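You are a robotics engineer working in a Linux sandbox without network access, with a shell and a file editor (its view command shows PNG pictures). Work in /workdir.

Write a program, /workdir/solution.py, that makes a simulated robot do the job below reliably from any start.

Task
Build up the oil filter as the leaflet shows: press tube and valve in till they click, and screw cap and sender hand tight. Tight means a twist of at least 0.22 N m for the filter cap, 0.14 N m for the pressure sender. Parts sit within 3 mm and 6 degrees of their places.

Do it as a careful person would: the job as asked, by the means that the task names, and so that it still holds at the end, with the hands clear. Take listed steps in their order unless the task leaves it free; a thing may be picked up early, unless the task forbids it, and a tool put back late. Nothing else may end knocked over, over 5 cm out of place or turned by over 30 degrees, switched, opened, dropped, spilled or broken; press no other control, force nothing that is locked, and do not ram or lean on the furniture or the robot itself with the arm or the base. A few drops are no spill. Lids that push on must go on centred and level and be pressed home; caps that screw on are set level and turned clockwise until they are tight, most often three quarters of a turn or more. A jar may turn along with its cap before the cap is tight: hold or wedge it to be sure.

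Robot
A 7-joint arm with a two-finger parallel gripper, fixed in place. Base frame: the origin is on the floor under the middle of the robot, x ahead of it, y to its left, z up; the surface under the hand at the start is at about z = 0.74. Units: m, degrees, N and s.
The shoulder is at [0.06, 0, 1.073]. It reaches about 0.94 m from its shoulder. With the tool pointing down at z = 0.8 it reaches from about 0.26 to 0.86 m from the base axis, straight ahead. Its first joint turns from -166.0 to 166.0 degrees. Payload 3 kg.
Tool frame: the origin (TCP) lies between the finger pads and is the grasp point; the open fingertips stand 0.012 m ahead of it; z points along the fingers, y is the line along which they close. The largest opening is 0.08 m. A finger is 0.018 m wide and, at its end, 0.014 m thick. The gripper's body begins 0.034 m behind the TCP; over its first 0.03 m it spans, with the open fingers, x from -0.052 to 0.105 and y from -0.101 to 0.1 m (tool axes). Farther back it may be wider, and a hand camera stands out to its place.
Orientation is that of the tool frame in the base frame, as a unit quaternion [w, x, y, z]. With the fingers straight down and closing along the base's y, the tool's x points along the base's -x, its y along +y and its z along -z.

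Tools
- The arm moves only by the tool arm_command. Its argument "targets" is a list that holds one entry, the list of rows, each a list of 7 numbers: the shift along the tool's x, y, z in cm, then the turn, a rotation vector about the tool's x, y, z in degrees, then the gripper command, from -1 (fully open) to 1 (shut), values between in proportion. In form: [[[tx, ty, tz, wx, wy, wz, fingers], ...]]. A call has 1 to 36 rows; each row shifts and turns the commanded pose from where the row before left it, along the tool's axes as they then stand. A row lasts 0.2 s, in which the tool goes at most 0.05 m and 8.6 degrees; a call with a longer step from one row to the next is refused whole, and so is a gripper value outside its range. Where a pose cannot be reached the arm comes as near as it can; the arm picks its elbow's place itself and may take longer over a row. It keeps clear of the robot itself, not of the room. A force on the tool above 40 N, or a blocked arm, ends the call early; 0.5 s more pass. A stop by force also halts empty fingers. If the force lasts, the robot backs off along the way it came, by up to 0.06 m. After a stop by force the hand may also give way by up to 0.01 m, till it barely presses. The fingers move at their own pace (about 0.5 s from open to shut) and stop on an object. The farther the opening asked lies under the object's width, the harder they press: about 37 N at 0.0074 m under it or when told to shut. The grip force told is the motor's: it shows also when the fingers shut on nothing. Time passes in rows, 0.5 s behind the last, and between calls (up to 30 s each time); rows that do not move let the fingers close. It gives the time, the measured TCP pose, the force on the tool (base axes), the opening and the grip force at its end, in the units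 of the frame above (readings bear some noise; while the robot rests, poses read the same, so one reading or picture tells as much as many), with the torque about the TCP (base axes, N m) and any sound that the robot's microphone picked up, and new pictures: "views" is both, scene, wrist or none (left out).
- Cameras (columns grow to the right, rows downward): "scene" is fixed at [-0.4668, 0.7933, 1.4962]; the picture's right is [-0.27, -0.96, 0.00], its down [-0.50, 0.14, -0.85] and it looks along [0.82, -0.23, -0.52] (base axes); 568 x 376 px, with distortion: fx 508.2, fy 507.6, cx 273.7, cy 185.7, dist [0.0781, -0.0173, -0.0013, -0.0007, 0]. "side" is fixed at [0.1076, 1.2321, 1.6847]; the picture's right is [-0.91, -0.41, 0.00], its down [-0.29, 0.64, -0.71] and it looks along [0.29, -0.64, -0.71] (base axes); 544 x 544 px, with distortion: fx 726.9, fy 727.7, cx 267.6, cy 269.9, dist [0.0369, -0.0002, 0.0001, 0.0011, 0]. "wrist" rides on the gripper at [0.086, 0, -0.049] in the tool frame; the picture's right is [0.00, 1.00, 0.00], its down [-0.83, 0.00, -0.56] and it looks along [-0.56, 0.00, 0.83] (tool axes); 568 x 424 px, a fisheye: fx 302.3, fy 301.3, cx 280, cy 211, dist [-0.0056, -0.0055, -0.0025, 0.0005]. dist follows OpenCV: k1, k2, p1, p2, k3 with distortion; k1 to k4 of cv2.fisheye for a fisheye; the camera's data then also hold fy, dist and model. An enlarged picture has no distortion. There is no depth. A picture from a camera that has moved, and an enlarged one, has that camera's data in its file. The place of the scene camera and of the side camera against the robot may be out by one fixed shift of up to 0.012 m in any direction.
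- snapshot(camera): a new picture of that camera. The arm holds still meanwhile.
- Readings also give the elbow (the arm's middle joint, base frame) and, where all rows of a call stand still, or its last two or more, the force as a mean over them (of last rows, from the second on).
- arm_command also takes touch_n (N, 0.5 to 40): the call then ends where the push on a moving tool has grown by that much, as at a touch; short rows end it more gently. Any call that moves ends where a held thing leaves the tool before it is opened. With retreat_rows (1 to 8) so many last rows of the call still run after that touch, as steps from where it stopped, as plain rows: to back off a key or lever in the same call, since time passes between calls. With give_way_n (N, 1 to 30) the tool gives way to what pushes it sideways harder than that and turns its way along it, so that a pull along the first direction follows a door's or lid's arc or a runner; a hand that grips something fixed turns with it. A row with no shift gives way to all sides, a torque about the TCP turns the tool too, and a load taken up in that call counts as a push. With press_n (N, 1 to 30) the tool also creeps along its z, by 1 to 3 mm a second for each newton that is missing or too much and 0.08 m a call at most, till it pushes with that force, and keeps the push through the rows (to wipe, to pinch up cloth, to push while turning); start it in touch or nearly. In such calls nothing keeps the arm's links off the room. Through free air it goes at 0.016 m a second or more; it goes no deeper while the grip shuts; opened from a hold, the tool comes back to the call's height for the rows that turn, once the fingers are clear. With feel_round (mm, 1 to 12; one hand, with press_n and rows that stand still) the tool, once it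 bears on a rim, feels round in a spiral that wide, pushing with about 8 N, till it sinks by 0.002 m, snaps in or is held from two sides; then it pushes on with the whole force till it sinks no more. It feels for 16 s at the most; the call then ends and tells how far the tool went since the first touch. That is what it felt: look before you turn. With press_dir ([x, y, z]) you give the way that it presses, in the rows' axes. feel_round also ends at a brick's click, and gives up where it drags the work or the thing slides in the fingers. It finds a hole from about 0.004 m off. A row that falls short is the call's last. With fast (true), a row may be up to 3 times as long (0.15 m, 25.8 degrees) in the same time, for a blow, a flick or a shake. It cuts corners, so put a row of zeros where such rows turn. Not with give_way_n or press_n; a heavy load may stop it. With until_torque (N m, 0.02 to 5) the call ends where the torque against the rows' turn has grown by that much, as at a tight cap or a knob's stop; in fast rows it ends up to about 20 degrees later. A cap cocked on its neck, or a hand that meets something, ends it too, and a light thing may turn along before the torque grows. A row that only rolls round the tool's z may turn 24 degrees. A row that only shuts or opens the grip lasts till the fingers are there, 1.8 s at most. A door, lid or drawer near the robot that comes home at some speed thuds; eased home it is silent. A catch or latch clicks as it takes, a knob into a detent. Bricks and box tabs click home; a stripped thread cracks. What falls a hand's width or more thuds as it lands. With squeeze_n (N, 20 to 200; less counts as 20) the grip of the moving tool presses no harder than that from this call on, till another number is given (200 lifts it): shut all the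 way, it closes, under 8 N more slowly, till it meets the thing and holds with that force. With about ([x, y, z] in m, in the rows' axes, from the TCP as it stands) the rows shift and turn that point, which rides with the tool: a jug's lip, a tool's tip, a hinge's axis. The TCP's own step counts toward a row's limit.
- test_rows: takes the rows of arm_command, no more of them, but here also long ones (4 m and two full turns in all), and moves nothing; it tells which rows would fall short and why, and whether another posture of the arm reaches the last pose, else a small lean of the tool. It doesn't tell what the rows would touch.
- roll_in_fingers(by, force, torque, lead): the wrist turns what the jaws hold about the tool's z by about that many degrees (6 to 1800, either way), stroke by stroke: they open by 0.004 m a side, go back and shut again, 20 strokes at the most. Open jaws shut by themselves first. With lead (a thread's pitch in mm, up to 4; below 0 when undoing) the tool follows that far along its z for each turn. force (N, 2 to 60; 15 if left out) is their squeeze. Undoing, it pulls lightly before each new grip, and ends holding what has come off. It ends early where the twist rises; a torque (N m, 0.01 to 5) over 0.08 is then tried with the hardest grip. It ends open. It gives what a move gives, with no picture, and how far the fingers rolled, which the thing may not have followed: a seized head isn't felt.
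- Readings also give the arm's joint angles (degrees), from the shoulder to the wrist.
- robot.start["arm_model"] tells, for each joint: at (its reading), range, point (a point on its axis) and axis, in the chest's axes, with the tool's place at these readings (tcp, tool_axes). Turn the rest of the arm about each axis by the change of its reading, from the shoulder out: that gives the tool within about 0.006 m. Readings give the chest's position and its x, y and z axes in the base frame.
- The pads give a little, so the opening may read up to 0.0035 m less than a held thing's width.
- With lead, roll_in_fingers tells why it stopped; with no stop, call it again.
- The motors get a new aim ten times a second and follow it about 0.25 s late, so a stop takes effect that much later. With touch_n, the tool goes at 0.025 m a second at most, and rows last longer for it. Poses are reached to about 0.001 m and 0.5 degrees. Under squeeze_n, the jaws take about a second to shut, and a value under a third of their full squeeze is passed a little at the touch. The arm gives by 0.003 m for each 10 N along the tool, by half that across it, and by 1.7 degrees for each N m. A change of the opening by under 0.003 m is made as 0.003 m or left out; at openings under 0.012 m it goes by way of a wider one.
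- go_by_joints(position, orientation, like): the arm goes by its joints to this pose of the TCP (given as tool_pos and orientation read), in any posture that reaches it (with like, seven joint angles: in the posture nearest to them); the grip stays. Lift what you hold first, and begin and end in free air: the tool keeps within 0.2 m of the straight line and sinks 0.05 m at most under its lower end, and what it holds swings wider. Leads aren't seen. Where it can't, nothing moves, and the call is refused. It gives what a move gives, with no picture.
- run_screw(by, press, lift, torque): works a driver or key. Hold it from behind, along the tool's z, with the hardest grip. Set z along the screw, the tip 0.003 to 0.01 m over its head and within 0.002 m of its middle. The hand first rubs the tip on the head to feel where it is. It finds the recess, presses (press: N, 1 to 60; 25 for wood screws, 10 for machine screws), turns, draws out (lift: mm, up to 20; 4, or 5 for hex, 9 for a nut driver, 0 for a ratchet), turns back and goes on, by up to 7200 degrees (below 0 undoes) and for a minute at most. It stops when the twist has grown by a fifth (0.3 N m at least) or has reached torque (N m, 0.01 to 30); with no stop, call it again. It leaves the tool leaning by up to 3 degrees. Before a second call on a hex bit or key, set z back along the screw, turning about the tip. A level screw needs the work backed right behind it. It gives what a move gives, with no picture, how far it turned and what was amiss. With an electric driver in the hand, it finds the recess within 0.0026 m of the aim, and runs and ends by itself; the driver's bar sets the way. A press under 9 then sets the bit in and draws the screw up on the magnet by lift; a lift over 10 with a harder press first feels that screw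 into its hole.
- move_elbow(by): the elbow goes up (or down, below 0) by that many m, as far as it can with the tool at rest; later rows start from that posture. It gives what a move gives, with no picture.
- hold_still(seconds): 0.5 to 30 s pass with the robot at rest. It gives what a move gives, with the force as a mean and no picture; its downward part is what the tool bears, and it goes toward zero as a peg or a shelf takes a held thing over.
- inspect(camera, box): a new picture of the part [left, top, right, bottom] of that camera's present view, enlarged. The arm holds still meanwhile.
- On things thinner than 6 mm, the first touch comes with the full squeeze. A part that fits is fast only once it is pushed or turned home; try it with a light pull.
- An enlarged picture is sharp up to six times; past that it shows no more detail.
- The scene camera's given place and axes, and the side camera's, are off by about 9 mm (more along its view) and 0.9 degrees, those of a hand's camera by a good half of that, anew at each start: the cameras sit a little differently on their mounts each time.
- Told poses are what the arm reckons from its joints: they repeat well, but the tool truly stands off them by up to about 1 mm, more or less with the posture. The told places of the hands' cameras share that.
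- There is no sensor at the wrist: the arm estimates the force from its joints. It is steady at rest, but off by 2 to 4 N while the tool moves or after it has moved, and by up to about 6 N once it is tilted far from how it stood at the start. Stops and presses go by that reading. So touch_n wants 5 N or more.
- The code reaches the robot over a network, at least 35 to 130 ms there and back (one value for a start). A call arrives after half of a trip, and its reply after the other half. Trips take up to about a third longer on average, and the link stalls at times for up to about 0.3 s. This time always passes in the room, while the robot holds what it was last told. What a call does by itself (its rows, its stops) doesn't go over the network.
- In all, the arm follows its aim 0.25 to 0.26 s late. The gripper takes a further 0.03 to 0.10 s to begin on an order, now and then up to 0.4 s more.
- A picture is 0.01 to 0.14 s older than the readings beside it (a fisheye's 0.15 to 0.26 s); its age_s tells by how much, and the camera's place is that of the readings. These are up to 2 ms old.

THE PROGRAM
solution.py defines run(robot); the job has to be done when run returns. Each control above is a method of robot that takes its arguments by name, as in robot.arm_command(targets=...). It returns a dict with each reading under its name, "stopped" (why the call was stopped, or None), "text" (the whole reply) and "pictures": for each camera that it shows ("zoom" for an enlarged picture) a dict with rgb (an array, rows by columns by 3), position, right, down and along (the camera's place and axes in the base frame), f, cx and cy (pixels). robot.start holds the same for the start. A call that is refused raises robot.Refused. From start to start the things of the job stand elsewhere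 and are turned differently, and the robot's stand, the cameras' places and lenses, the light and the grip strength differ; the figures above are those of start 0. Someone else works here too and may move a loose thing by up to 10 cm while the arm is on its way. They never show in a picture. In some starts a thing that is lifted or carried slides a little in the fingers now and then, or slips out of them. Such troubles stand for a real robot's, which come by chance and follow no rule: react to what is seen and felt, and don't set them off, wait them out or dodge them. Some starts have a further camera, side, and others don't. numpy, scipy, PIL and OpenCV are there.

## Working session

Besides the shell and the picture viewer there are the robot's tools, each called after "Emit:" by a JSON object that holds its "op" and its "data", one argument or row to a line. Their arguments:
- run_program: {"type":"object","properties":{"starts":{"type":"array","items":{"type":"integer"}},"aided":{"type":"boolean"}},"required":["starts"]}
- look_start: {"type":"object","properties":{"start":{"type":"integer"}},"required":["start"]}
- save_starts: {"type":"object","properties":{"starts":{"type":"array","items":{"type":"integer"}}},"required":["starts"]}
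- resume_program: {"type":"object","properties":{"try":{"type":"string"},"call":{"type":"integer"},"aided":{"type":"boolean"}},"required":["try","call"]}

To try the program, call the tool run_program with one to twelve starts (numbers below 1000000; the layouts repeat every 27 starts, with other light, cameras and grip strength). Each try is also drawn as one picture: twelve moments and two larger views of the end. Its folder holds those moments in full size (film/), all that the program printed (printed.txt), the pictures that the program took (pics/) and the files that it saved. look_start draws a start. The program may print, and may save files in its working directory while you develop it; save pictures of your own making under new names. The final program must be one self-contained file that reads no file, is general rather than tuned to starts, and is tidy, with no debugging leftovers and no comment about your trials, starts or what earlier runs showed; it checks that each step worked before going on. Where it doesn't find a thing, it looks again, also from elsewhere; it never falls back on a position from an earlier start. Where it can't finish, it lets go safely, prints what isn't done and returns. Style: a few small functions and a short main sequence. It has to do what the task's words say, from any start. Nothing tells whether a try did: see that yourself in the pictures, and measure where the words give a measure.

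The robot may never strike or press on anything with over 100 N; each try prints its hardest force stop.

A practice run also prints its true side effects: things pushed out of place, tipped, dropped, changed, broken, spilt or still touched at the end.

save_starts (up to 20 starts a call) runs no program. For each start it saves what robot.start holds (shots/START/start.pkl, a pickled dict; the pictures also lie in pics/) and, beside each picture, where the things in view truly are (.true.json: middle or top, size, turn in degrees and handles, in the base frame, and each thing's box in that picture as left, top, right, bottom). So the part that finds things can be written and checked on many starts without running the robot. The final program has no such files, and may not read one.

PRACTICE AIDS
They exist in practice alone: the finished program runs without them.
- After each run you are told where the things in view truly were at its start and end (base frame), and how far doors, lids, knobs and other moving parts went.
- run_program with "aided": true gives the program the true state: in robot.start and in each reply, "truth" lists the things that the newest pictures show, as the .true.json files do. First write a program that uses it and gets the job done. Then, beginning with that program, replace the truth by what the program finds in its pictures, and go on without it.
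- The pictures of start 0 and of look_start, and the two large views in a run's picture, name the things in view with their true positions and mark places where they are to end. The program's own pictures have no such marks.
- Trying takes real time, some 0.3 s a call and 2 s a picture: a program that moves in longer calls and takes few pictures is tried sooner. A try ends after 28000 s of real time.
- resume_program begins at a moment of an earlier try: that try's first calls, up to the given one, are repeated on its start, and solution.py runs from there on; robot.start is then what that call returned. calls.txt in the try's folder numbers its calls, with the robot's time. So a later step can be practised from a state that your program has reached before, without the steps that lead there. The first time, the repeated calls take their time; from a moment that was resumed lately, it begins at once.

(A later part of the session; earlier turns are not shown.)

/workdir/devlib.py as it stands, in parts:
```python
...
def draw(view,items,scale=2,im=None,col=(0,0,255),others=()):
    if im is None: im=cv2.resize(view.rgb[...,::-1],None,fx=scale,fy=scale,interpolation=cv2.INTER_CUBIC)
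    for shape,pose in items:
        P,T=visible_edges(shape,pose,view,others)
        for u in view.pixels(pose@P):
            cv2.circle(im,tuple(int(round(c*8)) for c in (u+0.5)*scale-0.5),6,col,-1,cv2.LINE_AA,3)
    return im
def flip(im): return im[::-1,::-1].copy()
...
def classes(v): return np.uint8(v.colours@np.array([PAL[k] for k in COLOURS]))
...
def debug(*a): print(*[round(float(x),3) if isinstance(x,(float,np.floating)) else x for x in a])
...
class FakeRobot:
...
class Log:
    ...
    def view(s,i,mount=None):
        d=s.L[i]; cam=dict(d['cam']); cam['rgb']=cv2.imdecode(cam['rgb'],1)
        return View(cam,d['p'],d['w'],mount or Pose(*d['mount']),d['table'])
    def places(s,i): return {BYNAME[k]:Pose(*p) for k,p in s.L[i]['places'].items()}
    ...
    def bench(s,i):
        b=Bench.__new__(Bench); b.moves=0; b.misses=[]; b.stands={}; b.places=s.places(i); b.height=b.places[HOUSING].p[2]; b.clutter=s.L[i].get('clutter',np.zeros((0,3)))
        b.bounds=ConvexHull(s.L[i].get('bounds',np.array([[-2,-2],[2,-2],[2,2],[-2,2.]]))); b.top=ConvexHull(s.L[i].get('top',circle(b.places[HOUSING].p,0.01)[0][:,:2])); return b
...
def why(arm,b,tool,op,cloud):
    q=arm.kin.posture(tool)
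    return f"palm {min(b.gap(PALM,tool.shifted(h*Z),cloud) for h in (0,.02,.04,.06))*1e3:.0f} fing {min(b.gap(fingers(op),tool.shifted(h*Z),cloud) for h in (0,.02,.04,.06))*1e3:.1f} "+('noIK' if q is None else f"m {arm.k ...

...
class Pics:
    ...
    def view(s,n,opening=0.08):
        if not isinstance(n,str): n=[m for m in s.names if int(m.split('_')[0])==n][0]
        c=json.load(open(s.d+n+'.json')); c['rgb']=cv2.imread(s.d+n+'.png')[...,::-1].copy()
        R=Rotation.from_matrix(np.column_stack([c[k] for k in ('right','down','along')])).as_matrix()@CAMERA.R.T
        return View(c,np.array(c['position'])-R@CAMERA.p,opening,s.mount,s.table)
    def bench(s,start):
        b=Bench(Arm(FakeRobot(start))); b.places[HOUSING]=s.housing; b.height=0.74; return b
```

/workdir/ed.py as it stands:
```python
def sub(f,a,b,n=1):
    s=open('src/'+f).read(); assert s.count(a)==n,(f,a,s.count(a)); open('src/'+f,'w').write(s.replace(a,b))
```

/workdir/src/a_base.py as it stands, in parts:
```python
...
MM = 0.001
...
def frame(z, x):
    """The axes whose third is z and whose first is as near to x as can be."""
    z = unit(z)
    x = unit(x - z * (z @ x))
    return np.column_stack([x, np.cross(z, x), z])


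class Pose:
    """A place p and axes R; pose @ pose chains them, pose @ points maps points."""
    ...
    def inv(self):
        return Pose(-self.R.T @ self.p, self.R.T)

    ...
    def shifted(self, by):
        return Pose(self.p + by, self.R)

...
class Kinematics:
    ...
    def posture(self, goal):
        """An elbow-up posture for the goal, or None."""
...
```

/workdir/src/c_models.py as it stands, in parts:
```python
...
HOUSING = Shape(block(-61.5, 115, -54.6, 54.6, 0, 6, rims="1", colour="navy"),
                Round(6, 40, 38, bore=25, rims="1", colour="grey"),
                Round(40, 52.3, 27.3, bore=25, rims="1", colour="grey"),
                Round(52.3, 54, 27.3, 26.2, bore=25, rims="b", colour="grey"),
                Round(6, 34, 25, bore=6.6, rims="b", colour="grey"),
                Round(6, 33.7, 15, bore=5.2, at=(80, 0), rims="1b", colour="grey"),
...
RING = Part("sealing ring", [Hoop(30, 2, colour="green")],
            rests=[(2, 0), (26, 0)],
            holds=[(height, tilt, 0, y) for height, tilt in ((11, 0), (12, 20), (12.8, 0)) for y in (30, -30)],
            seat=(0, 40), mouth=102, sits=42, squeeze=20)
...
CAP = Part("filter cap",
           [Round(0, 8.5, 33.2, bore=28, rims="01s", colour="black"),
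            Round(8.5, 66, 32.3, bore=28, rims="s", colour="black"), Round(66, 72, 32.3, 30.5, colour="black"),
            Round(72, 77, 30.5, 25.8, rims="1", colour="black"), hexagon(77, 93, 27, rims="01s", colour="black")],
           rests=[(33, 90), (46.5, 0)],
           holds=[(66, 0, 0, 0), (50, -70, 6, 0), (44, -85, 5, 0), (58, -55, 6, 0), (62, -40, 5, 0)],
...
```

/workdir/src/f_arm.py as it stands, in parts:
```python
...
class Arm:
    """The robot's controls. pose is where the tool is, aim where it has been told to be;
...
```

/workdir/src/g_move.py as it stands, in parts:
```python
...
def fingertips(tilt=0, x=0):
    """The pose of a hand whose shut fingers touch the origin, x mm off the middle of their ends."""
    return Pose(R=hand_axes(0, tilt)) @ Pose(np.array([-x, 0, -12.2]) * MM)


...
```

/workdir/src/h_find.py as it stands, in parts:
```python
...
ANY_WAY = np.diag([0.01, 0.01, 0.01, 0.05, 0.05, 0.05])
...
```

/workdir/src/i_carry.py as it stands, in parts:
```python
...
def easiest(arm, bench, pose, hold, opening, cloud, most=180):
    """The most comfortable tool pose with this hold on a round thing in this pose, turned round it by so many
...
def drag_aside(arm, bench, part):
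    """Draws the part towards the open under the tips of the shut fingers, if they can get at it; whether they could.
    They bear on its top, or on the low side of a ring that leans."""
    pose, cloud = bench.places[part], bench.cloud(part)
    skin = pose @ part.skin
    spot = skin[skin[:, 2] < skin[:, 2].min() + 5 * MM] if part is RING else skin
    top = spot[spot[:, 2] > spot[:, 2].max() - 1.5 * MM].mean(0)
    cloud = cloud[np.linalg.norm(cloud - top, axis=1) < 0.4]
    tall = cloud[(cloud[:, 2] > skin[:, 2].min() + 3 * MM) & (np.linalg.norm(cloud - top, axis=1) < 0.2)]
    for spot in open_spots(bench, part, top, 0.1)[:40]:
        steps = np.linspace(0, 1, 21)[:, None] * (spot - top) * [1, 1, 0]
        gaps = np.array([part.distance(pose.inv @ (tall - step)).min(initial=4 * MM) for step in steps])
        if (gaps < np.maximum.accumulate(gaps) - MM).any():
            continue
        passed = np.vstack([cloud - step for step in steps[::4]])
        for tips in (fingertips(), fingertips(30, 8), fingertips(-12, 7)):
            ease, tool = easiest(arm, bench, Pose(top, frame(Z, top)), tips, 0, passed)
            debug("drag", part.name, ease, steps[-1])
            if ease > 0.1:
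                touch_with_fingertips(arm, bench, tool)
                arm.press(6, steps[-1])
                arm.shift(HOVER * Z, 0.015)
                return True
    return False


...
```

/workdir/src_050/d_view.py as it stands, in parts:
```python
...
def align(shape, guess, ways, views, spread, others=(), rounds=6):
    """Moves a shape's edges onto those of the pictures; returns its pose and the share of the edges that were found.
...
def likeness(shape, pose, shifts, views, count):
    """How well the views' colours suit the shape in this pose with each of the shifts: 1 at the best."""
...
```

View /workdir/runs/056_start504/film.png

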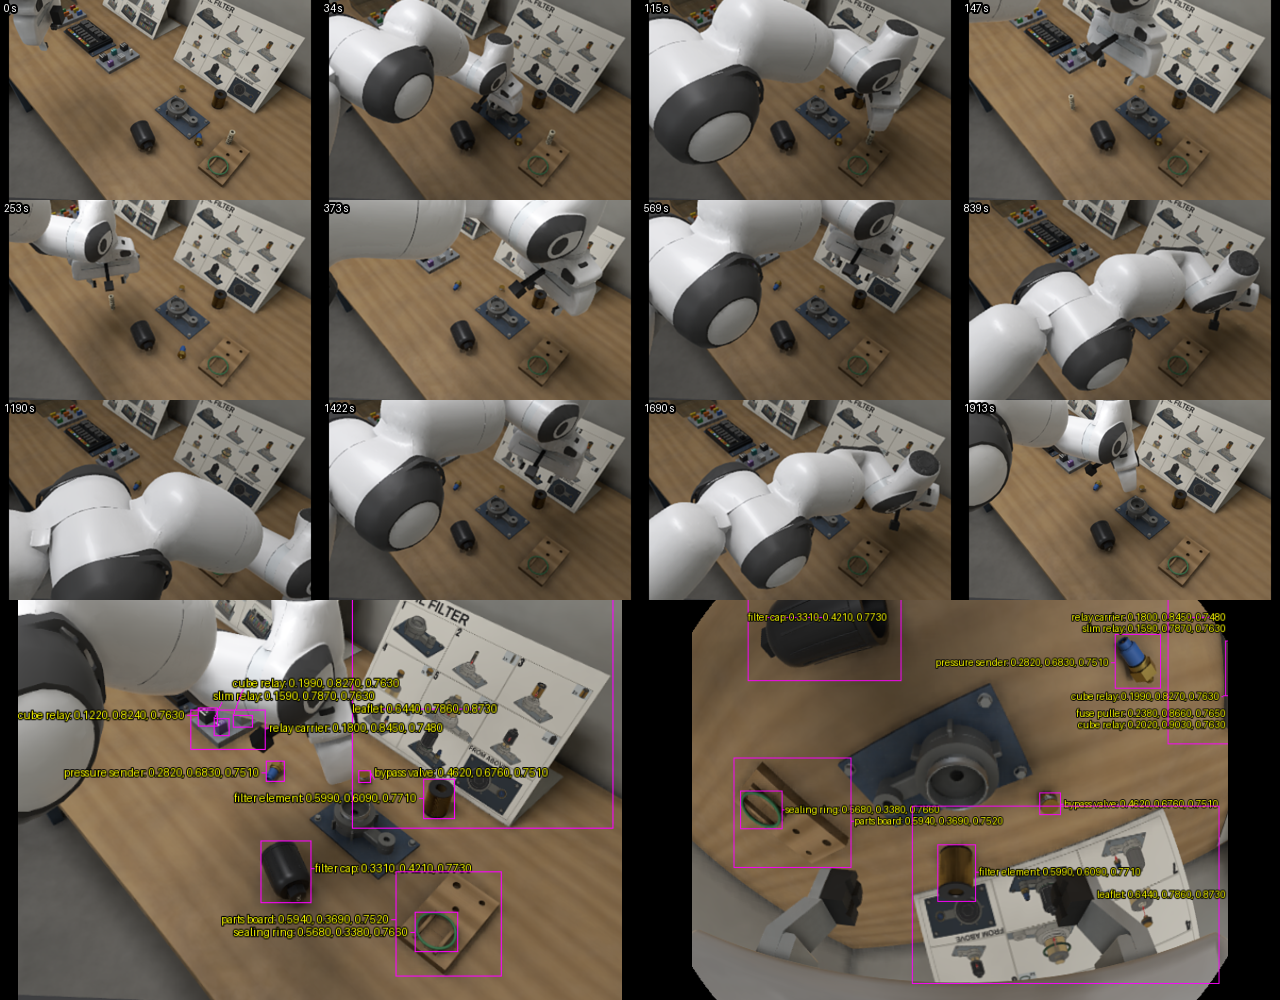

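```bash
cd /workdir; for d in runs/04[0-9]_* runs/05[06]_*; do if grep -q "left the tool\|slipped\|not seen in the fingers\|slid too far" $d/printed.txt 2>/dev/null; then echo "$d: $(grep "left the tool\|slipped\|not seen in the fingers\|slid too far" $d/printed.txt | cut -c1-60 | tr '\n' '|') => $(tail -1 $d/printed.txt | cut -c1-40)"; fi; done; echo; for d in runs/04[0-9]_* runs/05[06]_*; do if [ -f $d/debug.txt ]; then a=$(grep -E "^aside .*\[|^drag" $d/debug.txt | awk '{print $1,$3}' | uniq | tr '\n' ';'); s=${d##*start}; [ -n "$a" ] && echo "$d L$((s%27)): $a"; fi; done | cut -c1-250
```

```text
runs/042_start52: centre tube: it slipped out of the fingers|centre tube: it slipped out of the fingers|pressure sender: it slipped out of the fingers| => the filter is built up
runs/042_start60: centre tube: the arm was stopped on its way: the held thing |filter element: it slipped out of the fingers|bypass valve: it slipped out of the fingers| => not done: bypass valve, sealing ring, fi
runs/043_start24: filter element: it slipped out of the fingers|filter element: the arm was stopped on its way: the held thi| => the filter is built up
runs/043_start60: bypass valve: the arm was stopped on its way: the held thing| => not done: bypass valve, sealing ring, fi
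runs/045_start60: bypass valve: the arm was stopped on its way: the held thing|bypass valve: it slipped out of the fingers| => False
runs/047_start117: sealing ring: the arm was stopped on its way: the held thing|filter cap: it slipped out of the fingers| => the filter is built up
runs/047_start119: pressure sender: it slipped out of the fingers| => the filter is built up
runs/047_start121: filter cap: it slipped out of the fingers|pressure sender: the arm was stopped on its way: the held th|pressure sender: it slipped out of the fingers| => the filter is built up
runs/047_start122: sealing ring: it slipped out of the fingers| => the filter is built up
runs/048_start114: filter element: it slipped out of the fingers|filter element: the arm was stopped on its way: the held thi|filter element: it slipped out of the fingers| => the filter is built up
runs/048_start115: filter element: it slipped out of the fingers|sealing ring: the arm was stopped on its way: the held thing| => the filter is built up
runs/048_start125: centre tube: it slipped out of the fingers| => not done: centre tube, filter element, b
runs/048_start127: filter element: the arm was stopped on its way: the held thi|filter element: it slipped out of the fingers|filter cap: it slipped out of the fingers| => the filter is built up
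runs/048_start128: pressure sender: it slipped out of the fingers| => the filter is built up
runs/049_start125: centre tube: it slipped out of the fingers| => the filter is built up
runs/049_start133: centre tube: it slipped out of the fingers|filter cap: it slipped out of the fingers| => the filter is built up
runs/049_start310: bypass valve: it slipped out of the fingers|pressure sender: it slipped out of the fingers| => the filter is built up
runs/049_start331: pressure sender: it slipped out of the fingers| => the filter is built up
runs/049_start341: centre tube: it slipped out of the fingers| => the filter is built up
runs/050_start415: centre tube: it slipped out of the fingers|pressure sender: the arm was stopped on its way: the held th|pressure sender: the arm was stopped on its way: the held th| => the filter is built up
runs/050_start425: sealing ring: the arm was stopped on its way: the held thing| => not done: sealing ring, filter cap, pres
runs/056_start504: centre tube: the arm was stopped on its way: the held thing | => not done: centre tube, filter element, b
runs/056_start506: filter cap: it has slid too far in the fingers|filter cap: it has slid too far in the fingers|filter cap: it slipped out of the fingers| => the filter is built up
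runs/056_start511: bypass valve: the arm was stopped on its way: the held thing| => the filter is built up

runs/041_start12 L12: aside sender;
runs/041_start18 L18: drag sender;aside sender;aside element;
runs/041_start19 L19: aside valve;drag sender;aside sender;
runs/041_start25 L25: aside cap;drag sender;aside sender;
runs/041_start32 L5: aside sender;
runs/041_start33 L6: drag sender;aside sender;drag valve;
runs/041_start35 L8: aside sender;
runs/042_start15 L15: aside cap;
runs/042_start28 L1: aside cap;
runs/042_start41 L14: aside sender;
runs/042_start45 L18: drag sender;aside sender;
runs/042_start46 L19: aside valve;drag sender;aside sender;aside tube;aside cap;aside tube;aside cap;
runs/042_start49 L22: aside sender;
runs/042_start52 L25: aside cap;aside tube;drag sender;aside sender;drag valve;
runs/042_start59 L5: aside sender;
runs/042_start60 L6: drag sender;aside sender;drag valve;aside tube;aside valve;aside sender;
runs/042_start62 L8: aside sender;
runs/043_start16 L16: aside sender;
runs/043_start24 L24: aside element;
runs/043_start26 L26: aside sender;
runs/043_start34 L7: aside cap;aside sender;
runs/043_start60 L6: drag sender;aside sender;drag valve;aside valve;
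runs/043_start62 L8: aside sender;
runs/043_start79 L25: aside cap;aside tube;drag sender;aside sender;
runs/043_start87 L6: drag sender;aside sender;drag valve;aside valve;
runs/044_start60 L6: aside valve;drag valve;aside valve;drag valve;aside valve;drag valve;aside valve;drag valve;aside valve;drag valve;aside valve;drag valve;aside valve;drag valve;aside valve;drag valve;aside valve;drag valve;aside valve;drag valve
runs/045_start60 L6: aside valve;
runs/050_start276 L6: drag sender;aside sender;drag valve;aside valve;
runs/050_start403 L25: aside cap;aside tube;drag sender;aside sender;
runs/050_start411 L6: drag sender;aside sender;
runs/050_start415 L10: aside sender;aside element;aside cap;drag cap;aside cap;
runs/050_start420 L15: aside cap;
runs/050_start424 L19: aside valve;drag sender;aside sender;
runs/050_start430 L25: aside cap;aside tube;drag sender;aside sender;
runs/050_start438 L6: drag sender;aside sender;drag valve;aside valve;drag valve;aside valve;drag valve;aside valve;aside cap;
runs/056_start411 L6: drag sender;aside sender;drag valve;aside valve;drag valve;aside valve;drag valve;aside valve;
runs/056_start501 L15: aside cap;
runs/056_start502 L16: aside sender;
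runs/056_start504 L18: aside tube;drag sender;aside sender;
runs/056_start505 L19: aside valve;drag sender;aside sender;
runs/056_start508 L22: aside sender;
runs/056_start511 L25: aside cap;aside tube;drag sender;aside sender;drag valve;aside valve;
runs/056_start519 L6: drag sender;aside sender;drag valve;aside valve;drag valve;aside valve;drag cap;
```

```bash
cd /workdir; cp -r src src_056; cat ed.py; cat resume.py; python - <<'E'
from ed import sub
sub('src/i_carry.py','''    They bear on its top, or on the low side of a ring that leans."""
    pose, cloud = bench.places[part], bench.cloud(part)
    skin = pose @ part.skin
    spot = skin[skin[:, 2] < skin[:, 2].min() + 5 * MM] if part is RING else skin
    top = spot[spot[:, 2] > spot[:, 2].max() - 1.5 * MM].mean(0)
''','''    They bear on its top, on the near end of that if it lies far off, or on the low side of a ring that leans."""
    pose, cloud = bench.places[part], bench.cloud(part)
    skin = pose @ part.skin
    crest = skin[skin[:, 2] < skin[:, 2].min() + 5 * MM] if part is RING else skin
    crest = crest[crest[:, 2] > crest[:, 2].max() - 1.5 * MM]
    top = crest.mean(0)
    near = (top + 3 * min(crest, key=np.linalg.norm)) / 4
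    ways = [(top, fingertips()), (top, fingertips(30, 8)), (top, fingertips(-12, 7)), (near, fingertips(46, 8))]
''')
sub('src/i_carry.py','''        for tips in (fingertips(), fingertips(30, 8), fingertips(-12, 7)):
            ease, tool = easiest(arm, bench, Pose(top, frame(Z, top)), tips, 0, passed)
''','''        for point, tips in ways:
            ease, tool = easiest(arm, bench, Pose(point, frame(Z, point)), tips, 0, passed)
''')
E
cat dev.py; grep -n "drag cap\|drag filter cap\|TROUBLE\|=====" runs/056_start519/debug.txt | cut -c1-200 | awk '!s[substr($0,index($0,":")+1,30)]++' | head -30
```

```text
def sub(f,a,b,n=1):
    s=open('src/'+f).read(); assert s.count(a)==n,(f,a,s.count(a)); open('src/'+f,'w').write(s.replace(a,b))
# usage: resume.py run picindex firstpart opening [body]  -> solution.py that goes on from the logged bench
exec(open('dev.py').read())
import base64,subprocess
run,i,k,opening=sys.argv[1],int(sys.argv[2]),int(sys.argv[3]),float(sys.argv[4])
L=Log(run); d=L.L[i]; places=dict(d['places']); mount=d['mount']
clutter,bounds=d.get('clutter',np.zeros((0,3))),d.get('bounds',np.array([[-2,-2],[2,-2],[2,2],[-2,2.]]))
if run.startswith('037'):
    src=open('z5.py').read(); exec(src[src.index('def recal'):src.index('if __name__')])
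    H,M=recal(L)[:2]; dz=H.p-places['housing'][0]
    places={n:(p+dz,R) for n,(p,R) in places.items()}; places['housing']=(H.p,H.R); mount=(M.p,M.R)
    b=L.bench(i); arm=Arm(FakeRobot(int(run.split('start')[1]))); b0=Bench(arm); b.bounds=b0.bounds
    V=[L.view(j) for j in range(i) if L.L[j]['tag']=='overview'][-3:]
    for v in V: b.widen(v)
    clutter,bounds=map_clutter(b,V),b.bounds.points[b.bounds.vertices]
st=pickle.load(open(f'shots/{int(run.split("start")[1])%27}/start.pkl','rb'))
lens=[x['cam'] for x in L.L if x['cam'].get('model')=='fisheye'][0]; lens=dict(lens); lens['rgb']=np.zeros((424,568,3),np.uint8)+100
full=cv2.imdecode([x['cam'] for x in L.L if x['cam'].get('model')=='fisheye'][0]['rgb'],1); shape=full.shape; lens.pop('rgb')
blob=base64.b64encode(pickle.dumps(dict(places=places,mount=mount,clutter=clutter.astype('f4'),bounds=bounds,top=d.get('top',bounds),table=d['table'],lens=lens,shape=shape,model=st['arm_model'],chest=st['chest position']))).decode()
body=open(sys.argv[5]).read() if len(sys.argv)>5 else '''
    for part in PARTS[%d:]:
        if not install(arm, bench, part): print('failed', part.name); break
'''%k
open('/tmp/exp.py','w').write(f'''
import base64
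S=pickle.loads(base64.b64decode("{blob}"))
def main(robot):
    robot.start['arm_model']=robot.start.get('arm_model') or S['model']; robot.start.setdefault('chest position',S['chest'])
    robot.start['pictures']=dict(wrist=dict(S['lens'],rgb=np.uint8(np.random.rand(*S['shape'])*255)))
    arm=Arm(robot); arm.table=S['table']; arm.mount=Pose(*S['mount']); arm.opening={opening}
    bench=Bench(arm); names={{NAME(k):k for k in [HOUSING,BOARD]+PARTS}}
    bench.places={{names[n]:Pose(*p) for n,p in S['places'].items()}}; bench.height=bench.places[HOUSING].p[2]
    bench.clutter=S['clutter'].astype(float); bench.bounds=ConvexHull(S['bounds']); bench.top=ConvexHull(S['top'])
{body}
''')
subprocess.run('sh exp_run.sh /tmp/exp.py',shell=True)
import pickle,glob,json,time,os,sys
for f in sorted(glob.glob('src/[a-k]_*.py')): exec(compile(open(f).read(),f,'exec'))
from mont import montage
np.set_printoptions(precision=2,suppress=True,linewidth=170)
exec(open('devlib.py').read())
12:===== centre tube set_in None t 57.752
87:===== filter element set_in None t 1408.158
104:===== bypass valve set_in None t 1572.202
155:===== sealing ring set_in None t 2048.211
169:===== filter cap set_in None t 2150.036
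175:TROUBLE it is no longer where it was None
185:drag filter cap 0.0 [-0.06 -0.08 -0.  ]
188:drag filter cap 0.0 [-0.04 -0.08 -0.  ]
200:drag filter cap 0.0 [-0.02 -0.08 -0.  ]
203:drag filter cap 0.0 [-0.02  0.   -0.  ]
209:drag filter cap 0.0 [-0.08 -0.06 -0.  ]
224:drag filter cap 0.0 [ 0.    0.06 -0.  ]
233:drag filter cap 0.0 [ 0.  -0.1 -0. ]
242:drag filter cap 0.0 [ 0.02  0.08 -0.  ]
245:drag filter cap 0.0 [-0.04  0.   -0.  ]
257:drag filter cap 0.0 [ 0.   -0.08 -0.  ]
260:drag filter cap 0.0 [ 0.  0. -0.]
272:drag filter cap 0.0 [ 0.04  0.08 -0.  ]
299:drag filter cap 0.0 [-0.06  0.   -0.  ]
306:TROUBLE the hand cannot get at it NoneTraceback (most recent call last):
  File "<stdin>", line 2, in <module>
  File "/workdir/ed.py", line 2, in sub
    s=open('src/'+f).read(); assert s.count(a)==n,(f,a,s.count(a)); open('src/'+f,'w').write(s.replace(a,b))
      ~~~~^^^^^^^^^^
FileNotFoundError: [Errno 2] No such file or directory: 'src/src/i_carry.py'
```

```bash
cd /workdir; python - <<'E'
from ed import sub
sub('i_carry.py','''    They bear on its top, or on the low side of a ring that leans."""
    pose, cloud = bench.places[part], bench.cloud(part)
    skin = pose @ part.skin
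    spot = skin[skin[:, 2] < skin[:, 2].min() + 5 * MM] if part is RING else skin
    top = spot[spot[:, 2] > spot[:, 2].max() - 1.5 * MM].mean(0)
''','''    They bear on its top, on the near end of that if it lies far off, or on the low side of a ring that leans."""
    pose, cloud = bench.places[part], bench.cloud(part)
    skin = pose @ part.skin
    crest = skin[skin[:, 2] < skin[:, 2].min() + 5 * MM] if part is RING else skin
    crest = crest[crest[:, 2] > crest[:, 2].max() - 1.5 * MM]
    top = crest.mean(0)
    near = (top + 3 * min(crest, key=np.linalg.norm)) / 4
    ways = [(top, fingertips()), (top, fingertips(30, 8)), (top, fingertips(-12, 7)), (near, fingertips(46, 8))]
''')
sub('i_carry.py','''        for tips in (fingertips(), fingertips(30, 8), fingertips(-12, 7)):
            ease, tool = easiest(arm, bench, Pose(top, frame(Z, top)), tips, 0, passed)
''','''        for point, tips in ways:
            ease, tool = easiest(arm, bench, Pose(point, frame(Z, point)), tips, 0, passed)
''')
E
cat > x11.py <<'E'
exec(open('dev.py').read())
L=Log('056_start519'); b=L.bench(139); arm=Arm(FakeRobot(519)); H=b.places[HOUSING]
part=CAP; pose=b.places[part]; cloud=b.cloud(part)
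skin=pose@part.skin; crest=skin[skin[:,2]>skin[:,2].max()-1.5*MM]; top=crest.mean(0); 
for w in (0,0.5,0.75,0.9):
  near=(1-w)*top+w*min(crest,key=np.linalg.norm); print(w,near*1000, (pose.inv@near)*1000)
  for tilt in (40,46,52):
    e,tool=easiest(arm,b,Pose(near,frame(Z,near)),fingertips(tilt,8),0,cloud)
    print('  ',tilt,e,tool and (why(arm,b,tool,0,cloud),np.degrees(arm.kin.posture(tool)).round(), arm.kin.posture(tool.shifted(-0.01*Z)) is not None))
E
python x11.py; sed -n 169,186p runs/056_start519/debug.txt | cut -c1-250
```

```text
0 [370.5  872.88 805.48] [-32.27   0.64  27.89]
   40 0.0 None
   46 0.0 None
   52 0.0 None
0.5 [373.51 853.89 805.27] [-32.13  -1.93  46.95]
   40 0.0 None
   46 0.8528273923290871 ('palm 26 fing 64.5 m 14 arm 40', array([71., 85., -3., 35., -4., 14.,  9.]), False)
   52 0.7741353820921173 ('palm 14 fing 64.4 m 15 arm 25', array([71., 84., -5., 40., -5.,  4., 12.]), True)
0.75 [375.02 844.4  805.16] [-32.06  -3.21  56.47]
   40 1.0 ('palm 38 fing 64.5 m 18 arm 52', array([70., 81., -2., 39., -4., 20.,  7.]), True)
   46 1.0 ('palm 26 fing 64.4 m 20 arm 36', array([71., 79., -3., 46., -5.,  9., 10.]), True)
   52 0.7653255024887842 ('palm 14 fing 64.3 m 19 arm 22', array([72., 80., -6., 48., -4.,  0., 12.]), True)
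0.9 [375.92 838.71 805.1 ] [-32.01  -3.98  62.19]
   40 1.0 ('palm 38 fing 64.4 m 21 arm 49', array([70., 78., -2., 45., -4., 18.,  8.]), True)
   46 1.0 ('palm 26 fing 64.3 m 22 arm 34', array([71., 77., -4., 50., -4.,  7., 10.]), True)
   52 0.7600395747268028 ('palm 14 fing 64.2 m 21 arm 21', array([72., 78., -7., 52., -4., -1., 12.]), True)
===== filter cap set_in None t 2150.036
  [pic 120 overview]  [pic 121 overview]  [pic 122 overview]  [pic 123 overview]survey filter cap (1.32, 91, array([393., 773., 773.])) (1.23, 90, array([387., 757., 773.]))
survey pressure sender (1.59, 96, array([369., 377., 751.])) (0.95, 96, array([385., 383., 751.]))
  [pic 124 close_views]  [pic 125 close_views]measure filter cap (1.23, 90) (1.22, 90) (0.96, 92) [382.97 750.68 773.2 ] 
plan 0.883 (71, 20, -14, 70)
  [pic 126 pick]hover 0.084 [ 0.01 -0.8   0.  ] 
TROUBLE it is no longer where it was None
  [pic 127 close_views]  [pic 128 close_views]seat filter cap 0.279 0.068 [ 4.25 -4.9  -6.55] 10.229  -94.165
===== filter cap set_in None t 2213.437
  [pic 129 overview]  [pic 130 overview]  [pic 131 overview]  [pic 132 overview]survey filter cap (1.41, 90, array([379., 854., 773.])) (1.26, 90, array([373., 877., 773.]))
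survey pressure sender (1.55, 96, array([368., 377., 751.])) (0.94, 96, array([386., 384., 751.]))
  [pic 133 close_views]  [pic 134 close_views]measure filter cap (1.05, 90) (1.02, 90) (0.76, 90) [376.29 855.06 773.21] 
measure filter cap (1.02, 90) (0.97, 88) (0.73, 90) [375.53 854.62 775.66] 
  [pic 135 close_views]  [pic 136 close_views]measure filter cap (1.17, 90) (1.11, 90) (0.74, 90) [376.08 854.97 773.18] 
  [pic 137 close_views]  [pic 138 close_views]measure filter cap (1.1, 90) (1.05, 90) (0.78, 90) [376.12 855.14 773.21] 
aside filter cap 0
drag filter cap 0.0 [-0.06 -0.08 -0.  ]
drag filter cap 0.0 [-0.06 -0.08 -0.  ]
```

```bash
cd /workdir; cat > x12.py <<'E'
exec(open('dev.py').read())
L=Log('056_start519'); ims=[]
for i,j in ((124,126),(125,126),(133,139),(134,139)):
    v=L.view(i); p=L.places(j)[CAP]
    im=draw(v,[(CAP,p)],1); ims+= [cv2.resize(flip(im),(400,400))]
    ims+=[cv2.resize(flip(classes(v)),(400,400))]
    print(i,v.rgb.shape,likeness(CAP,p,np.zeros((1,3)),[v],300),align(CAP,p,ANY_WAY/100,[v],MM,[],1)[1])
cv2.imwrite('v/a.png',np.vstack([np.hstack(ims[::2]),np.hstack(ims[1::2])]))
E
python x12.py; cat src/d_view.py
```

```text
124 (568, 568, 3) [0.45] 0.9624664879356568
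125 (568, 568, 3) [0.52] 0.9626666666666667
133 (568, 568, 3) [0.41] 0.9655172413793104
134 (568, 568, 3) [0.32] 0.9896103896103896


# ---------------------------------------------------------------- pictures

CAMERA = Pose([0.086, 0, -0.049], frame(np.array([-0.5617, 0, 0.8273]), Y))

# Colours against that of the table, as logarithms: brightness, red over green, green over blue; then their spreads.
COLOURS = {"wood": (-0.1, 0.0, 0.0, 0.3, 0.05, 0.06), "white": (0.5, -0.2, -0.28, 0.2, 0.05, 0.07),
           "grey": (-0.25, -0.23, -0.3, 0.35, 0.06, 0.08), "black": (-0.9, -0.22, -0.3, 0.3, 0.08, 0.1),
           "navy": (-0.45, -0.42, -0.52, 0.25, 0.07, 0.08), "blue": (-0.2, -0.65, -0.8, 0.35, 0.15, 0.15),
           "green": (-0.2, -0.55, 0.0, 0.25, 0.2, 0.1), "cream": (0.15, -0.17, -0.15, 0.3, 0.05, 0.07),
           "amber": (-0.5, 0.02, 0.3, 0.45, 0.08, 0.18)}


def tones(rgb):
    r, g, b = np.moveaxis(np.log(np.float32(rgb) + 10), -1, 0)
    return np.stack([(r + g + b) / 3, r - g, g - b], -1)


def lens_pixels(lens, P):
    """Where points, given in the camera's frame, show in its picture."""
    if lens.get("model") == "fisheye":
        r = np.hypot(P[..., :1], P[..., 1:2]) + 1e-9
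        angle = np.arctan2(r, P[..., 2:])
        flat = P[..., :2] * (angle * np.polyval([*lens["dist"][::-1], 1], np.minimum(angle ** 2, 2)) / r)
    else:
        flat = P[..., :2] / np.maximum(P[..., 2:], 1e-3)
    return flat * [lens["f"], lens.get("fy", lens["f"])] + [lens["cx"], lens["cy"]]


class View:
    """A picture of the hand's camera, with the hand's pose and opening, the camera's mount and the table's tones."""

    def __init__(self, picture, tool_pos, opening, mount, table):
        self.lens, self.rgb, self.opening, self.table = picture, picture["rgb"], opening, table
        axes = np.column_stack([picture[key] for key in ("right", "down", "along")])
        self.tool = Pose(tool_pos, Rotation.from_matrix(axes).as_matrix() @ CAMERA.R.T)
        self.camera = self.tool @ mount

    def pixels(self, P):
        return lens_pixels(self.lens, self.camera.inv @ P)

    def cover(self, things, margin):
        """The mask of the pixels that these shapes take up in these poses."""
        mask = np.zeros(self.rgb.shape[:2], np.uint8)
        for shape, pose in things:
            for piece in shape.pieces:
                corners = pose @ piece.outline
                spots = self.pixels(np.vstack([corners, (corners[:, None] + corners[:8]).reshape(-1, 3) / 2]))
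                cv2.fillConvexPoly(mask, cv2.convexHull(np.int32(spots.clip(-1e4, 1e4))), 1)
        return cv2.dilate(mask, np.ones((2 * margin + 1,) * 2)) > 0

    @cached_property
    def colours(self):
        """How likely each pixel is of each of the COLOURS; all 0 where the hand is in the way, and on the border."""
        means, spreads = np.float32(list(COLOURS.values())).reshape(-1, 2, 3).transpose(1, 0, 2)
        own = tones(cv2.GaussianBlur(self.rgb, (0, 0), 0.7)) - self.table
        likely = (1 + (((own[:, :, None] - means) / spreads) ** 2).sum(-1) / 8) ** -5.5 / spreads.prod(1)
        likely /= likely.sum(-1, keepdims=True)
        likely[self.cover([(fingers(self.opening), self.tool)], 6)] = 0
        likely[(self.rgb.max(-1) < 6)] = 0
        likely[[0, -1]] = likely[:, [0, -1]] = 0
        return likely

    def spots(self, P):
        """The rows and columns of the points' pixels."""
        u, v = np.moveaxis(self.pixels(P) + 0.5, -1, 0).astype(int)
        return v.clip(0, self.rgb.shape[0] - 1), u.clip(0, self.rgb.shape[1] - 1)

    def shows(self, P, colour):
        """How likely the points show in this colour."""
        return self.colours[(*self.spots(P), list(COLOURS).index(colour))]

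    @cached_property
    def soft(self):
        return cv2.GaussianBlur(np.log(np.float32(self.rgb) + 25), (0, 0), 0.9)

    @cached_property
    def ridges(self):
        """How clearly an edge runs through each pixel, for eight directions along it."""
        dx, dy = (cv2.Sobel(self.soft, -1, *order, scale=1 / 8) for order in ((1, 0), (0, 1)))
        cos, sin, _ = np.float32([heading(22.5 * k) for k in range(8)]).T
        tensor = np.dstack([(dx * dx).sum(2), (dx * dy).sum(2), (dy * dy).sum(2)])
        across = tensor @ [sin ** 2, -2 * sin * cos, cos ** 2]
        steepest = across.max(-1) + 1e-9
        crest = (steepest / cv2.dilate(steepest, np.ones((3, 3)))) ** 3 * steepest / (steepest + 0.03 ** 2)
        return crest[..., None] * np.square(np.square(across / steepest[..., None]))

    def contrast(self, spots, normals, reach):
        """How sharply the colour changes at each pixel along the normals, from -reach to reach."""
        along = np.arange(-reach - 1, reach + 2)[None, :, None] * normals[:, None]
        total = 0
        for side in (-1.5, 0, 1.5):
            grid = np.float32(spots[:, None] + along + side * normals[:, None, ::-1] * [1, -1])
            total += cv2.remap(self.soft, grid[..., 0], grid[..., 1], cv2.INTER_LINEAR, borderMode=cv2.BORDER_REPLICATE)
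        return np.linalg.norm(total[:, 2:] - total[:, :-2], axis=2) / 6


# ---------------------------------------------------------------- fitting a shape to edges

def visible_edges(shape, pose, view, others):
    """Points on the shape's edges that the view shows, and their directions, in the shape's frame."""
    eye = view.camera.p
    found = [edge for piece in shape.pieces for edge in piece.edges(pose.inv @ eye)]
    P, T = (np.vstack(column) for column in zip(*found))
    spots = view.pixels(pose @ P)
    keep = ((spots > 4) & (spots < np.array(view.rgb.shape[1::-1]) - 5)).all(1)
    for blocker, place in ((shape, pose), (fingers(view.opening), view.tool), *others):
        keep[keep] = ~blocker.hides(place.inv @ (pose @ P[keep]), place.inv @ eye)
    return P[keep], T[keep]


class Track:
    """The contrast across a shape's edges in one view, and how the edges move when the shape goes its ways."""

    def __init__(self, shape, pose, ways, view, spread, others):
        P, T = visible_edges(shape, pose, view, others)
        self.size = len(P)
        if not self.size:
            return
        spots = view.pixels(pose @ P)
        normals = unit(view.pixels(pose @ (P + 1e-4 * T)) - spots)[:, ::-1] * [1, -1]
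        self.slopes = 1e3 * np.column_stack([((view.pixels(pose.nudged(way / 1e3) @ P) - spots) * normals).sum(1)
                                             for way in ways])
        self.sigma = max(1.0, spread * view.lens["f"] / np.linalg.norm(view.camera.p - pose @ shape.middle))
        reach = int(3 * self.sigma + 3)
        self.offsets = np.arange(-reach, reach + 1)
        contrast = view.contrast(spots, normals, reach)
        peaks = ndimage.maximum_filter1d(contrast, 5, axis=1)
        self.strength = (contrast / (peaks + 1e-6)) ** 6 * peaks ** 2 / (peaks ** 2 + 0.04 ** 2)

    def pull(self, step):
        """Where each edge point is drawn to (pixels), and how firmly."""
        near = self.strength * np.exp(-0.5 * ((self.offsets - (self.slopes @ step)[:, None]) / self.sigma) ** 2)
        total = near.sum(1) + 1e-9
        return near @ self.offsets / total, total / (total + 0.5) / self.sigma ** 2

    def found(self, step):
        near = np.abs(self.offsets - (self.slopes @ step)[:, None]) < 1.6 * self.sigma
        return (self.strength * near).max(1) > 0.3


def align(shape, guess, ways, views, spread, others=(), rounds=6):
    """Moves a shape's edges onto those of the pictures; returns its pose and the share of the edges that were found.

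    ways are the nudges by which the guess may be off, and spread (m) is how far off the edges may be at first.
    Others may hide the shape.
    """
    x, score = np.zeros(len(ways)), 0.0
    for blur in np.geomspace(spread, 0.25 * MM, rounds):
        tracks = [Track(shape, guess.nudged(x @ ways), ways, view, blur, others) for view in views]
        tracks = [track for track in tracks if track.size]
        if not tracks:
            return guess, 0.0
        step = np.zeros(len(ways))
        for _ in range(6):
            A, b = np.eye(len(ways)) * 0.5, -0.5 * x
            for track in tracks:
                aim, weight = track.pull(step)
                A = A + track.slopes.T @ (track.slopes * weight[:, None])
                b = b + track.slopes.T @ (aim * weight)
            step = np.linalg.solve(A, b)
        x = x + step
        score = np.concatenate([track.found(step) for track in tracks]).mean()
    return guess.nudged(x @ ways), score


def edge_scores(shape, guess, nudges, views, others, slack):
    """How well the shape's edges show, give or take the slack (m), with each of the nudges."""
    scores, turns = 0, Rotation.from_rotvec(nudges[:, 3:]).as_matrix() @ guess.R
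    for view in views:
        P, T = (rows[::len(rows) // 150 + 1] for rows in visible_edges(shape, guess, view, others))
        du, dv = (view.pixels(guess @ (P + 1e-4 * T)) - view.pixels(guess @ P)).T
        directions = np.rint(np.degrees(np.arctan2(dv, du)) / 22.5).astype(int) % 8
        window = (2 * round(slack * view.lens["f"] / np.linalg.norm(view.camera.p - guess @ shape.middle)) + 1,) * 2
        ridges = cv2.blur(cv2.dilate(view.ridges, np.ones(window)), window)
        rows, columns = view.spots(P @ turns.transpose(0, 2, 1) + (guess.p + nudges[:, :3])[:, None])
        scores = scores + ridges[rows, columns, directions].sum(1) / max(len(P), 1) / len(views)
    return scores


def fit(part, guess, pivot, reach, views, others, give=(0.4,) * 6):
    """The part's pose in the views, and the share of its edges that were found. It is sought up to reach off the
    guess, in mm along the pivot's axes and in degrees about them, and then refined with that much give."""
    shifts, turns = pivot.R.T * MM, pivot.R.T * np.radians(1)
    ways = np.block([[shifts, 0 * shifts], [np.cross(turns, guess.p - pivot.p), turns]])
    lever = np.linalg.norm(guess @ part.outline - pivot.p, axis=1).max()
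    units = np.repeat([1, np.degrees(MM / lever)], 3)
    strides = (2, 1) if np.prod(reach / units + 1) < 4000 else (4, 2, 1)
    counts, spans = np.zeros((1, 6)), np.ceil(reach / units) // strides[0]
    for stride in strides:
        around = stride * lattice(-spans, spans + 1, 1).reshape(-1, 6)
        counts = np.unique((counts[:, None] + around).reshape(-1, 6), axis=0)
        scores = edge_scores(part, guess, counts * units @ ways, views, others, 0.5 * stride * MM)
        counts, spans = counts[np.argsort(0.008 * np.linalg.norm(counts, axis=1) - scores)[:12]], np.sign(reach)
    pose = guess.nudged(counts[0] * units @ ways)
    ways = np.vstack([ways * np.array(give)[:, None], np.r_[0, 0, 0, 0.1 * pose.z]])
    return max((align(part, pose @ Pose(R=turn(Z, spin)), ways, views, 0.6 * MM, others, 3) for spin in part.spins),
               key=itemgetter(1))


# ---------------------------------------------------------------- seeking a shape by its colours

def template(shape, pose, eye, count):
    """About so many points that the eye sees on the shape and just beside it: the points, the colours of the
    pieces there, and whether they are on it."""
    sight = Pose(eye, frame(pose @ shape.middle - eye, X))
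    outline = sight.inv @ (pose @ shape.outline)
    flat, margin = outline[:, :2] / outline[:, 2:], 3 * MM + shape.radius / 8
    low, high = flat.min(0) - margin / outline[:, 2].min(), flat.max(0) + margin / outline[:, 2].min()
    flat = lattice(low, high, np.sqrt((high - low).prod() / 500)).reshape(-1, 2)
    P = (pose.inv @ sight) @ (np.c_[flat, np.ones(len(flat))] * outline[:, 2].min())
    P, gap = shape.trace(P, unit(P - pose.inv @ eye))
    chosen = np.flatnonzero((gap < 0) | (gap > 2 * MM) & (gap < 2 * MM + margin))
    chosen = chosen[np.argsort(np.arange(len(chosen)) * 0.618034 % 1)[:count]]
    colours = np.array([list(COLOURS).index(piece.colour) for piece in shape.pieces])
    nearest = np.argmin([piece.distance(P[chosen]) for piece in shape.pieces], axis=0)
    return pose @ P[chosen], colours[nearest], gap[chosen] < 0


def likeness(shape, pose, shifts, views, count):
    """How well the views' colours suit the shape in this pose with each of the shifts: 1 at the best."""
    suits, seen = np.zeros((2, len(shifts))), np.zeros((2, len(shifts)))
    for view in views:
        P, colours, on = template(shape, pose, view.camera.p, count)
        rows, columns = view.spots(shifts[:, None] + P)
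        sides = np.float32([on, ~on]) / np.maximum([[on.sum()], [(~on).sum()]], 1)
        suits += sides @ view.colours[rows, columns, colours].T
        seen += sides @ (view.colours[rows, columns, 0] > 0).T
    on, beside = suits / np.maximum(seen, 0.5 * min(len(views), 3))
    return on - beside


def scan(shape, rest, yaws, cells, views, best=3):
    """The likeliest poses of a shape that rests like this on one of the cells, with their likeness."""
    def search(cells, yaws, count):
        middle = cells.mean(0)
        poses = [Pose(middle, turn(Z, yaw)) @ rest for yaw in yaws]
        scores = np.array([likeness(shape, pose, cells - middle, views, count) for pose in poses])
        return scores.max(0), np.asarray(yaws)[scores.argmax(0)]

    own = sorted({list(COLOURS).index(piece.colour) for piece in shape.pieces})
    probes = rest @ shape.skin[::len(shape.skin) // 12] * 0.8
    hints = sum(view.colours[..., own].sum(-1)[view.spots(cells[:, None] + probes)].mean(1) for view in views)
    cells = cells[np.argsort(-hints)[:3000]]
    rough, found = search(cells, yaws[::2], 60)[0], []
    around = lattice([-4, -4, 0], [5, 5, 1], 1).reshape(-1, 3)
    while len(found) < best and rough.max() > -1:
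        peak = cells[rough.argmax()]
        rough[np.linalg.norm(cells - peak, axis=1) < shape.radius] = -1
        near = peak + around * shape.radius / 8
        scores, turns = search(near, yaws, 120)
        near, yaw = near[scores.argmax()] + around * shape.radius / 40, turns[scores.argmax()]
        scores, turns = search(near, yaw + np.arange(-8, 9, 4) * (len(yaws) > 1), 250)
        found.append((scores.max(), Pose(near[scores.argmax()], turn(Z, turns[scores.argmax()])) @ rest))
    return sorted(found, key=first, reverse=True)
```

View /workdir/v/a.png

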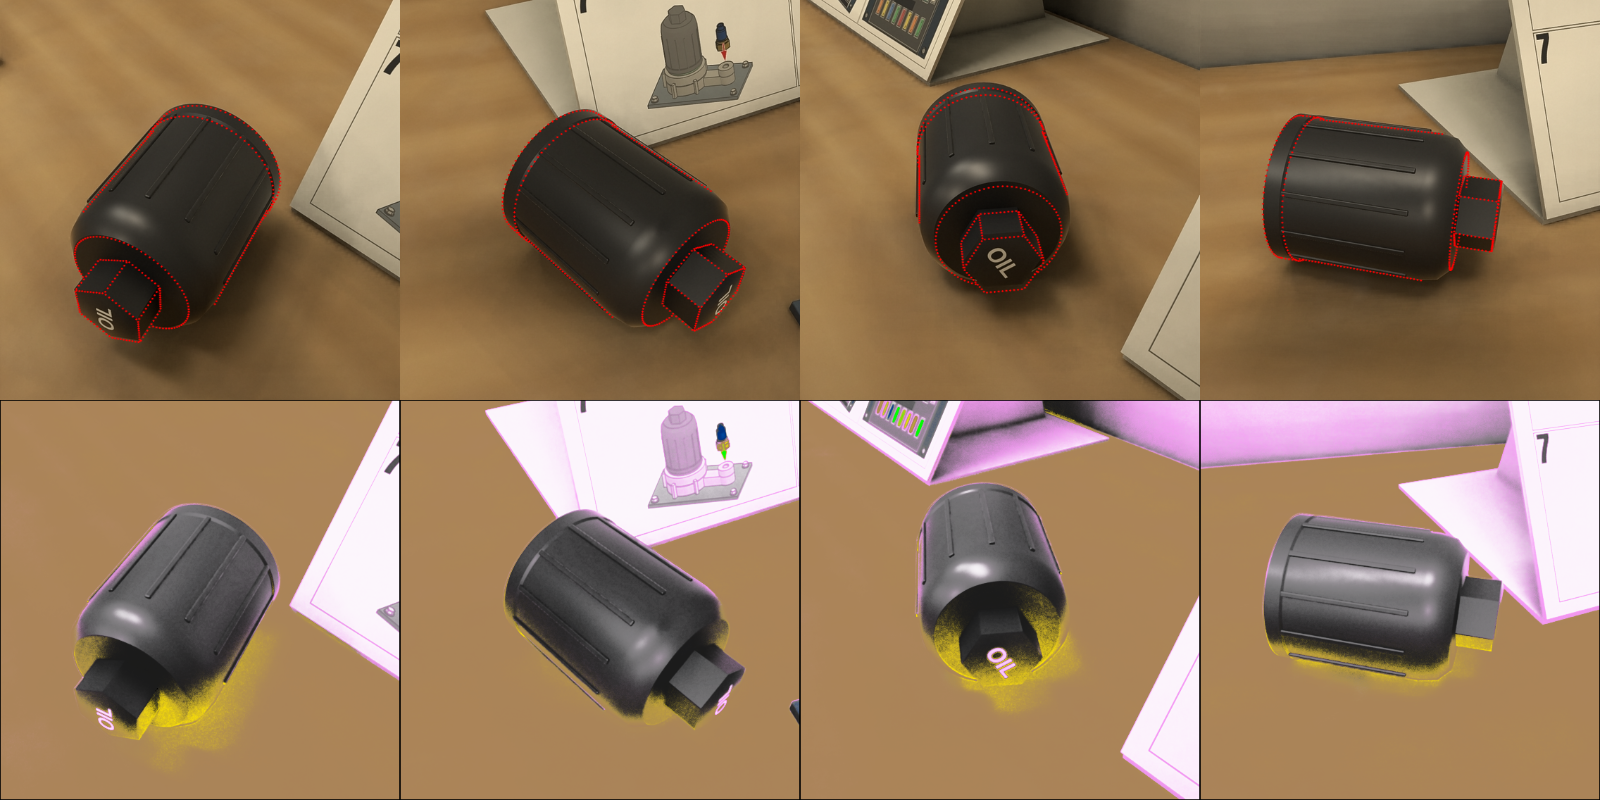

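```bash
cd /workdir; cat > x13.py <<'E'
import glob,re,collections
import numpy as np
S=collections.defaultdict(list)
for f in sorted(glob.glob('runs/05[06]_*/debug.txt')+glob.glob('runs/04[1-3]_*/debug.txt')):
    run=f.split('/')[1]; txt=open(f).read()
    for kind in ('measure','survey'):
        for name in ('centre tube','filter element','bypass valve','sealing ring','filter cap','pressure sender'):
            m=[float(x) for x in re.findall(kind+' '+name+r' \(([\d.]+),',txt)]
            if m: S[kind,name].append((np.median(m),run))
    for name in ('centre tube','filter element','bypass valve','sealing ring','filter cap','pressure sender'):
        m=re.findall('seat '+name+r' ([\d.]+) ([-\d.]+).*\ndone',txt)
        if m: S['seat edges',name].append((float(m[-1][0]),run)); S['seat colours',name].append((float(m[-1][1]),run))
for k,v in sorted(S.items()):
    v.sort(); print(k,len(v),'med %.2f'%v[len(v)//2][0],[(round(float(a),2),b[:3]+b[9:]) for a,b in v[:5]])
E
python x13.py
```

```text
('measure', 'bypass valve') 54 med 1.69 [(0.97, '04246'), (1.44, '056519'), (1.48, '050438'), (1.5, '050424'), (1.52, '050430')]
('measure', 'centre tube') 55 med 1.55 [(0.69, '056504'), (0.71, '04118'), (1.36, '04260'), (1.44, '050430'), (1.44, '056411')]
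('measure', 'filter cap') 43 med 1.36 [(0.91, '050424'), (1.11, '056519'), (1.15, '04334'), (1.15, '056507'), (1.18, '04362')]
('measure', 'filter element') 54 med 1.60 [(0.55, '050415'), (1.35, '056501'), (1.39, '056507'), (1.41, '056519'), (1.43, '04362')]
('measure', 'pressure sender') 53 med 1.73 [(0.73, '04241'), (1.51, '04362'), (1.53, '056504'), (1.56, '04316'), (1.6, '050420')]
('measure', 'sealing ring') 51 med 1.86 [(1.63, '04379'), (1.71, '04326'), (1.71, '050424'), (1.71, '056507'), (1.73, '04114')]
('seat colours', 'bypass valve') 51 med 0.78 [(0.7, '056411'), (0.71, '04387'), (0.72, '050438'), (0.73, '050430'), (0.73, '050424')]
('seat colours', 'centre tube') 53 med 0.53 [(0.47, '04324'), (0.48, '04321'), (0.49, '050459'), (0.49, '04252'), (0.49, '04334')]
('seat colours', 'filter cap') 41 med 0.62 [(0.51, '04252'), (0.52, '050276'), (0.53, '04326'), (0.53, '056505'), (0.54, '04320')]
('seat colours', 'filter element') 53 med 0.62 [(0.54, '050276'), (0.55, '04324'), (0.55, '04326'), (0.56, '04252'), (0.56, '04259')]
('seat colours', 'pressure sender') 41 med 0.79 [(0.72, '056507'), (0.73, '056506'), (0.74, '04112'), (0.75, '050415'), (0.75, '056502')]
('seat colours', 'sealing ring') 42 med 0.60 [(0.57, '056500'), (0.57, '04324'), (0.57, '04245'), (0.58, '050415'), (0.58, '050424')]
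('seat edges', 'bypass valve') 51 med 0.86 [(0.75, '050424'), (0.77, '04323'), (0.78, '056519'), (0.79, '056503'), (0.8, '04387')]
('seat edges', 'centre tube') 53 med 0.89 [(0.72, '050424'), (0.78, '04228'), (0.79, '056508'), (0.79, '04114'), (0.79, '056503')]
('seat edges', 'filter cap') 41 med 0.86 [(0.74, '04334'), (0.76, '056503'), (0.78, '056507'), (0.8, '04326'), (0.81, '056500')]
('seat edges', 'filter element') 53 med 0.95 [(0.77, '04252'), (0.78, '050420'), (0.79, '056507'), (0.85, '04326'), (0.85, '056411')]
('seat edges', 'pressure sender') 41 med 0.95 [(0.81, '04112'), (0.81, '056507'), (0.81, '04245'), (0.82, '050420'), (0.82, '04246')]
('seat edges', 'sealing ring') 42 med 0.95 [(0.91, '050420'), (0.91, '056505'), (0.91, '04379'), (0.91, '056503'), (0.91, '050430')]
('survey', 'bypass valve') 55 med 1.58 [(0.74, '04260'), (1.25, '04246'), (1.27, '04119'), (1.29, '050424'), (1.29, '056505')]
('survey', 'centre tube') 55 med 1.64 [(0.96, '056504'), (1.29, '04118'), (1.4, '04252'), (1.49, '056511'), (1.52, '04119')]
('survey', 'filter cap') 55 med 1.46 [(1.28, '056507'), (1.3, '056501'), (1.31, '056511'), (1.33, '056505'), (1.34, '050424')]
('survey', 'filter element') 55 med 1.64 [(0.58, '050415'), (1.29, '04133'), (1.3, '04252'), (1.3, '04260'), (1.3, '050438')]
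('survey', 'pressure sender') 55 med 1.49 [(1.28, '056508'), (1.3, '04262'), (1.31, '04118'), (1.33, '04260'), (1.35, '04135')]
('survey', 'sealing ring') 55 med 1.81 [(1.71, '056507'), (1.72, '04125'), (1.73, '050411'), (1.73, '050424'), (1.74, '056411')]
```

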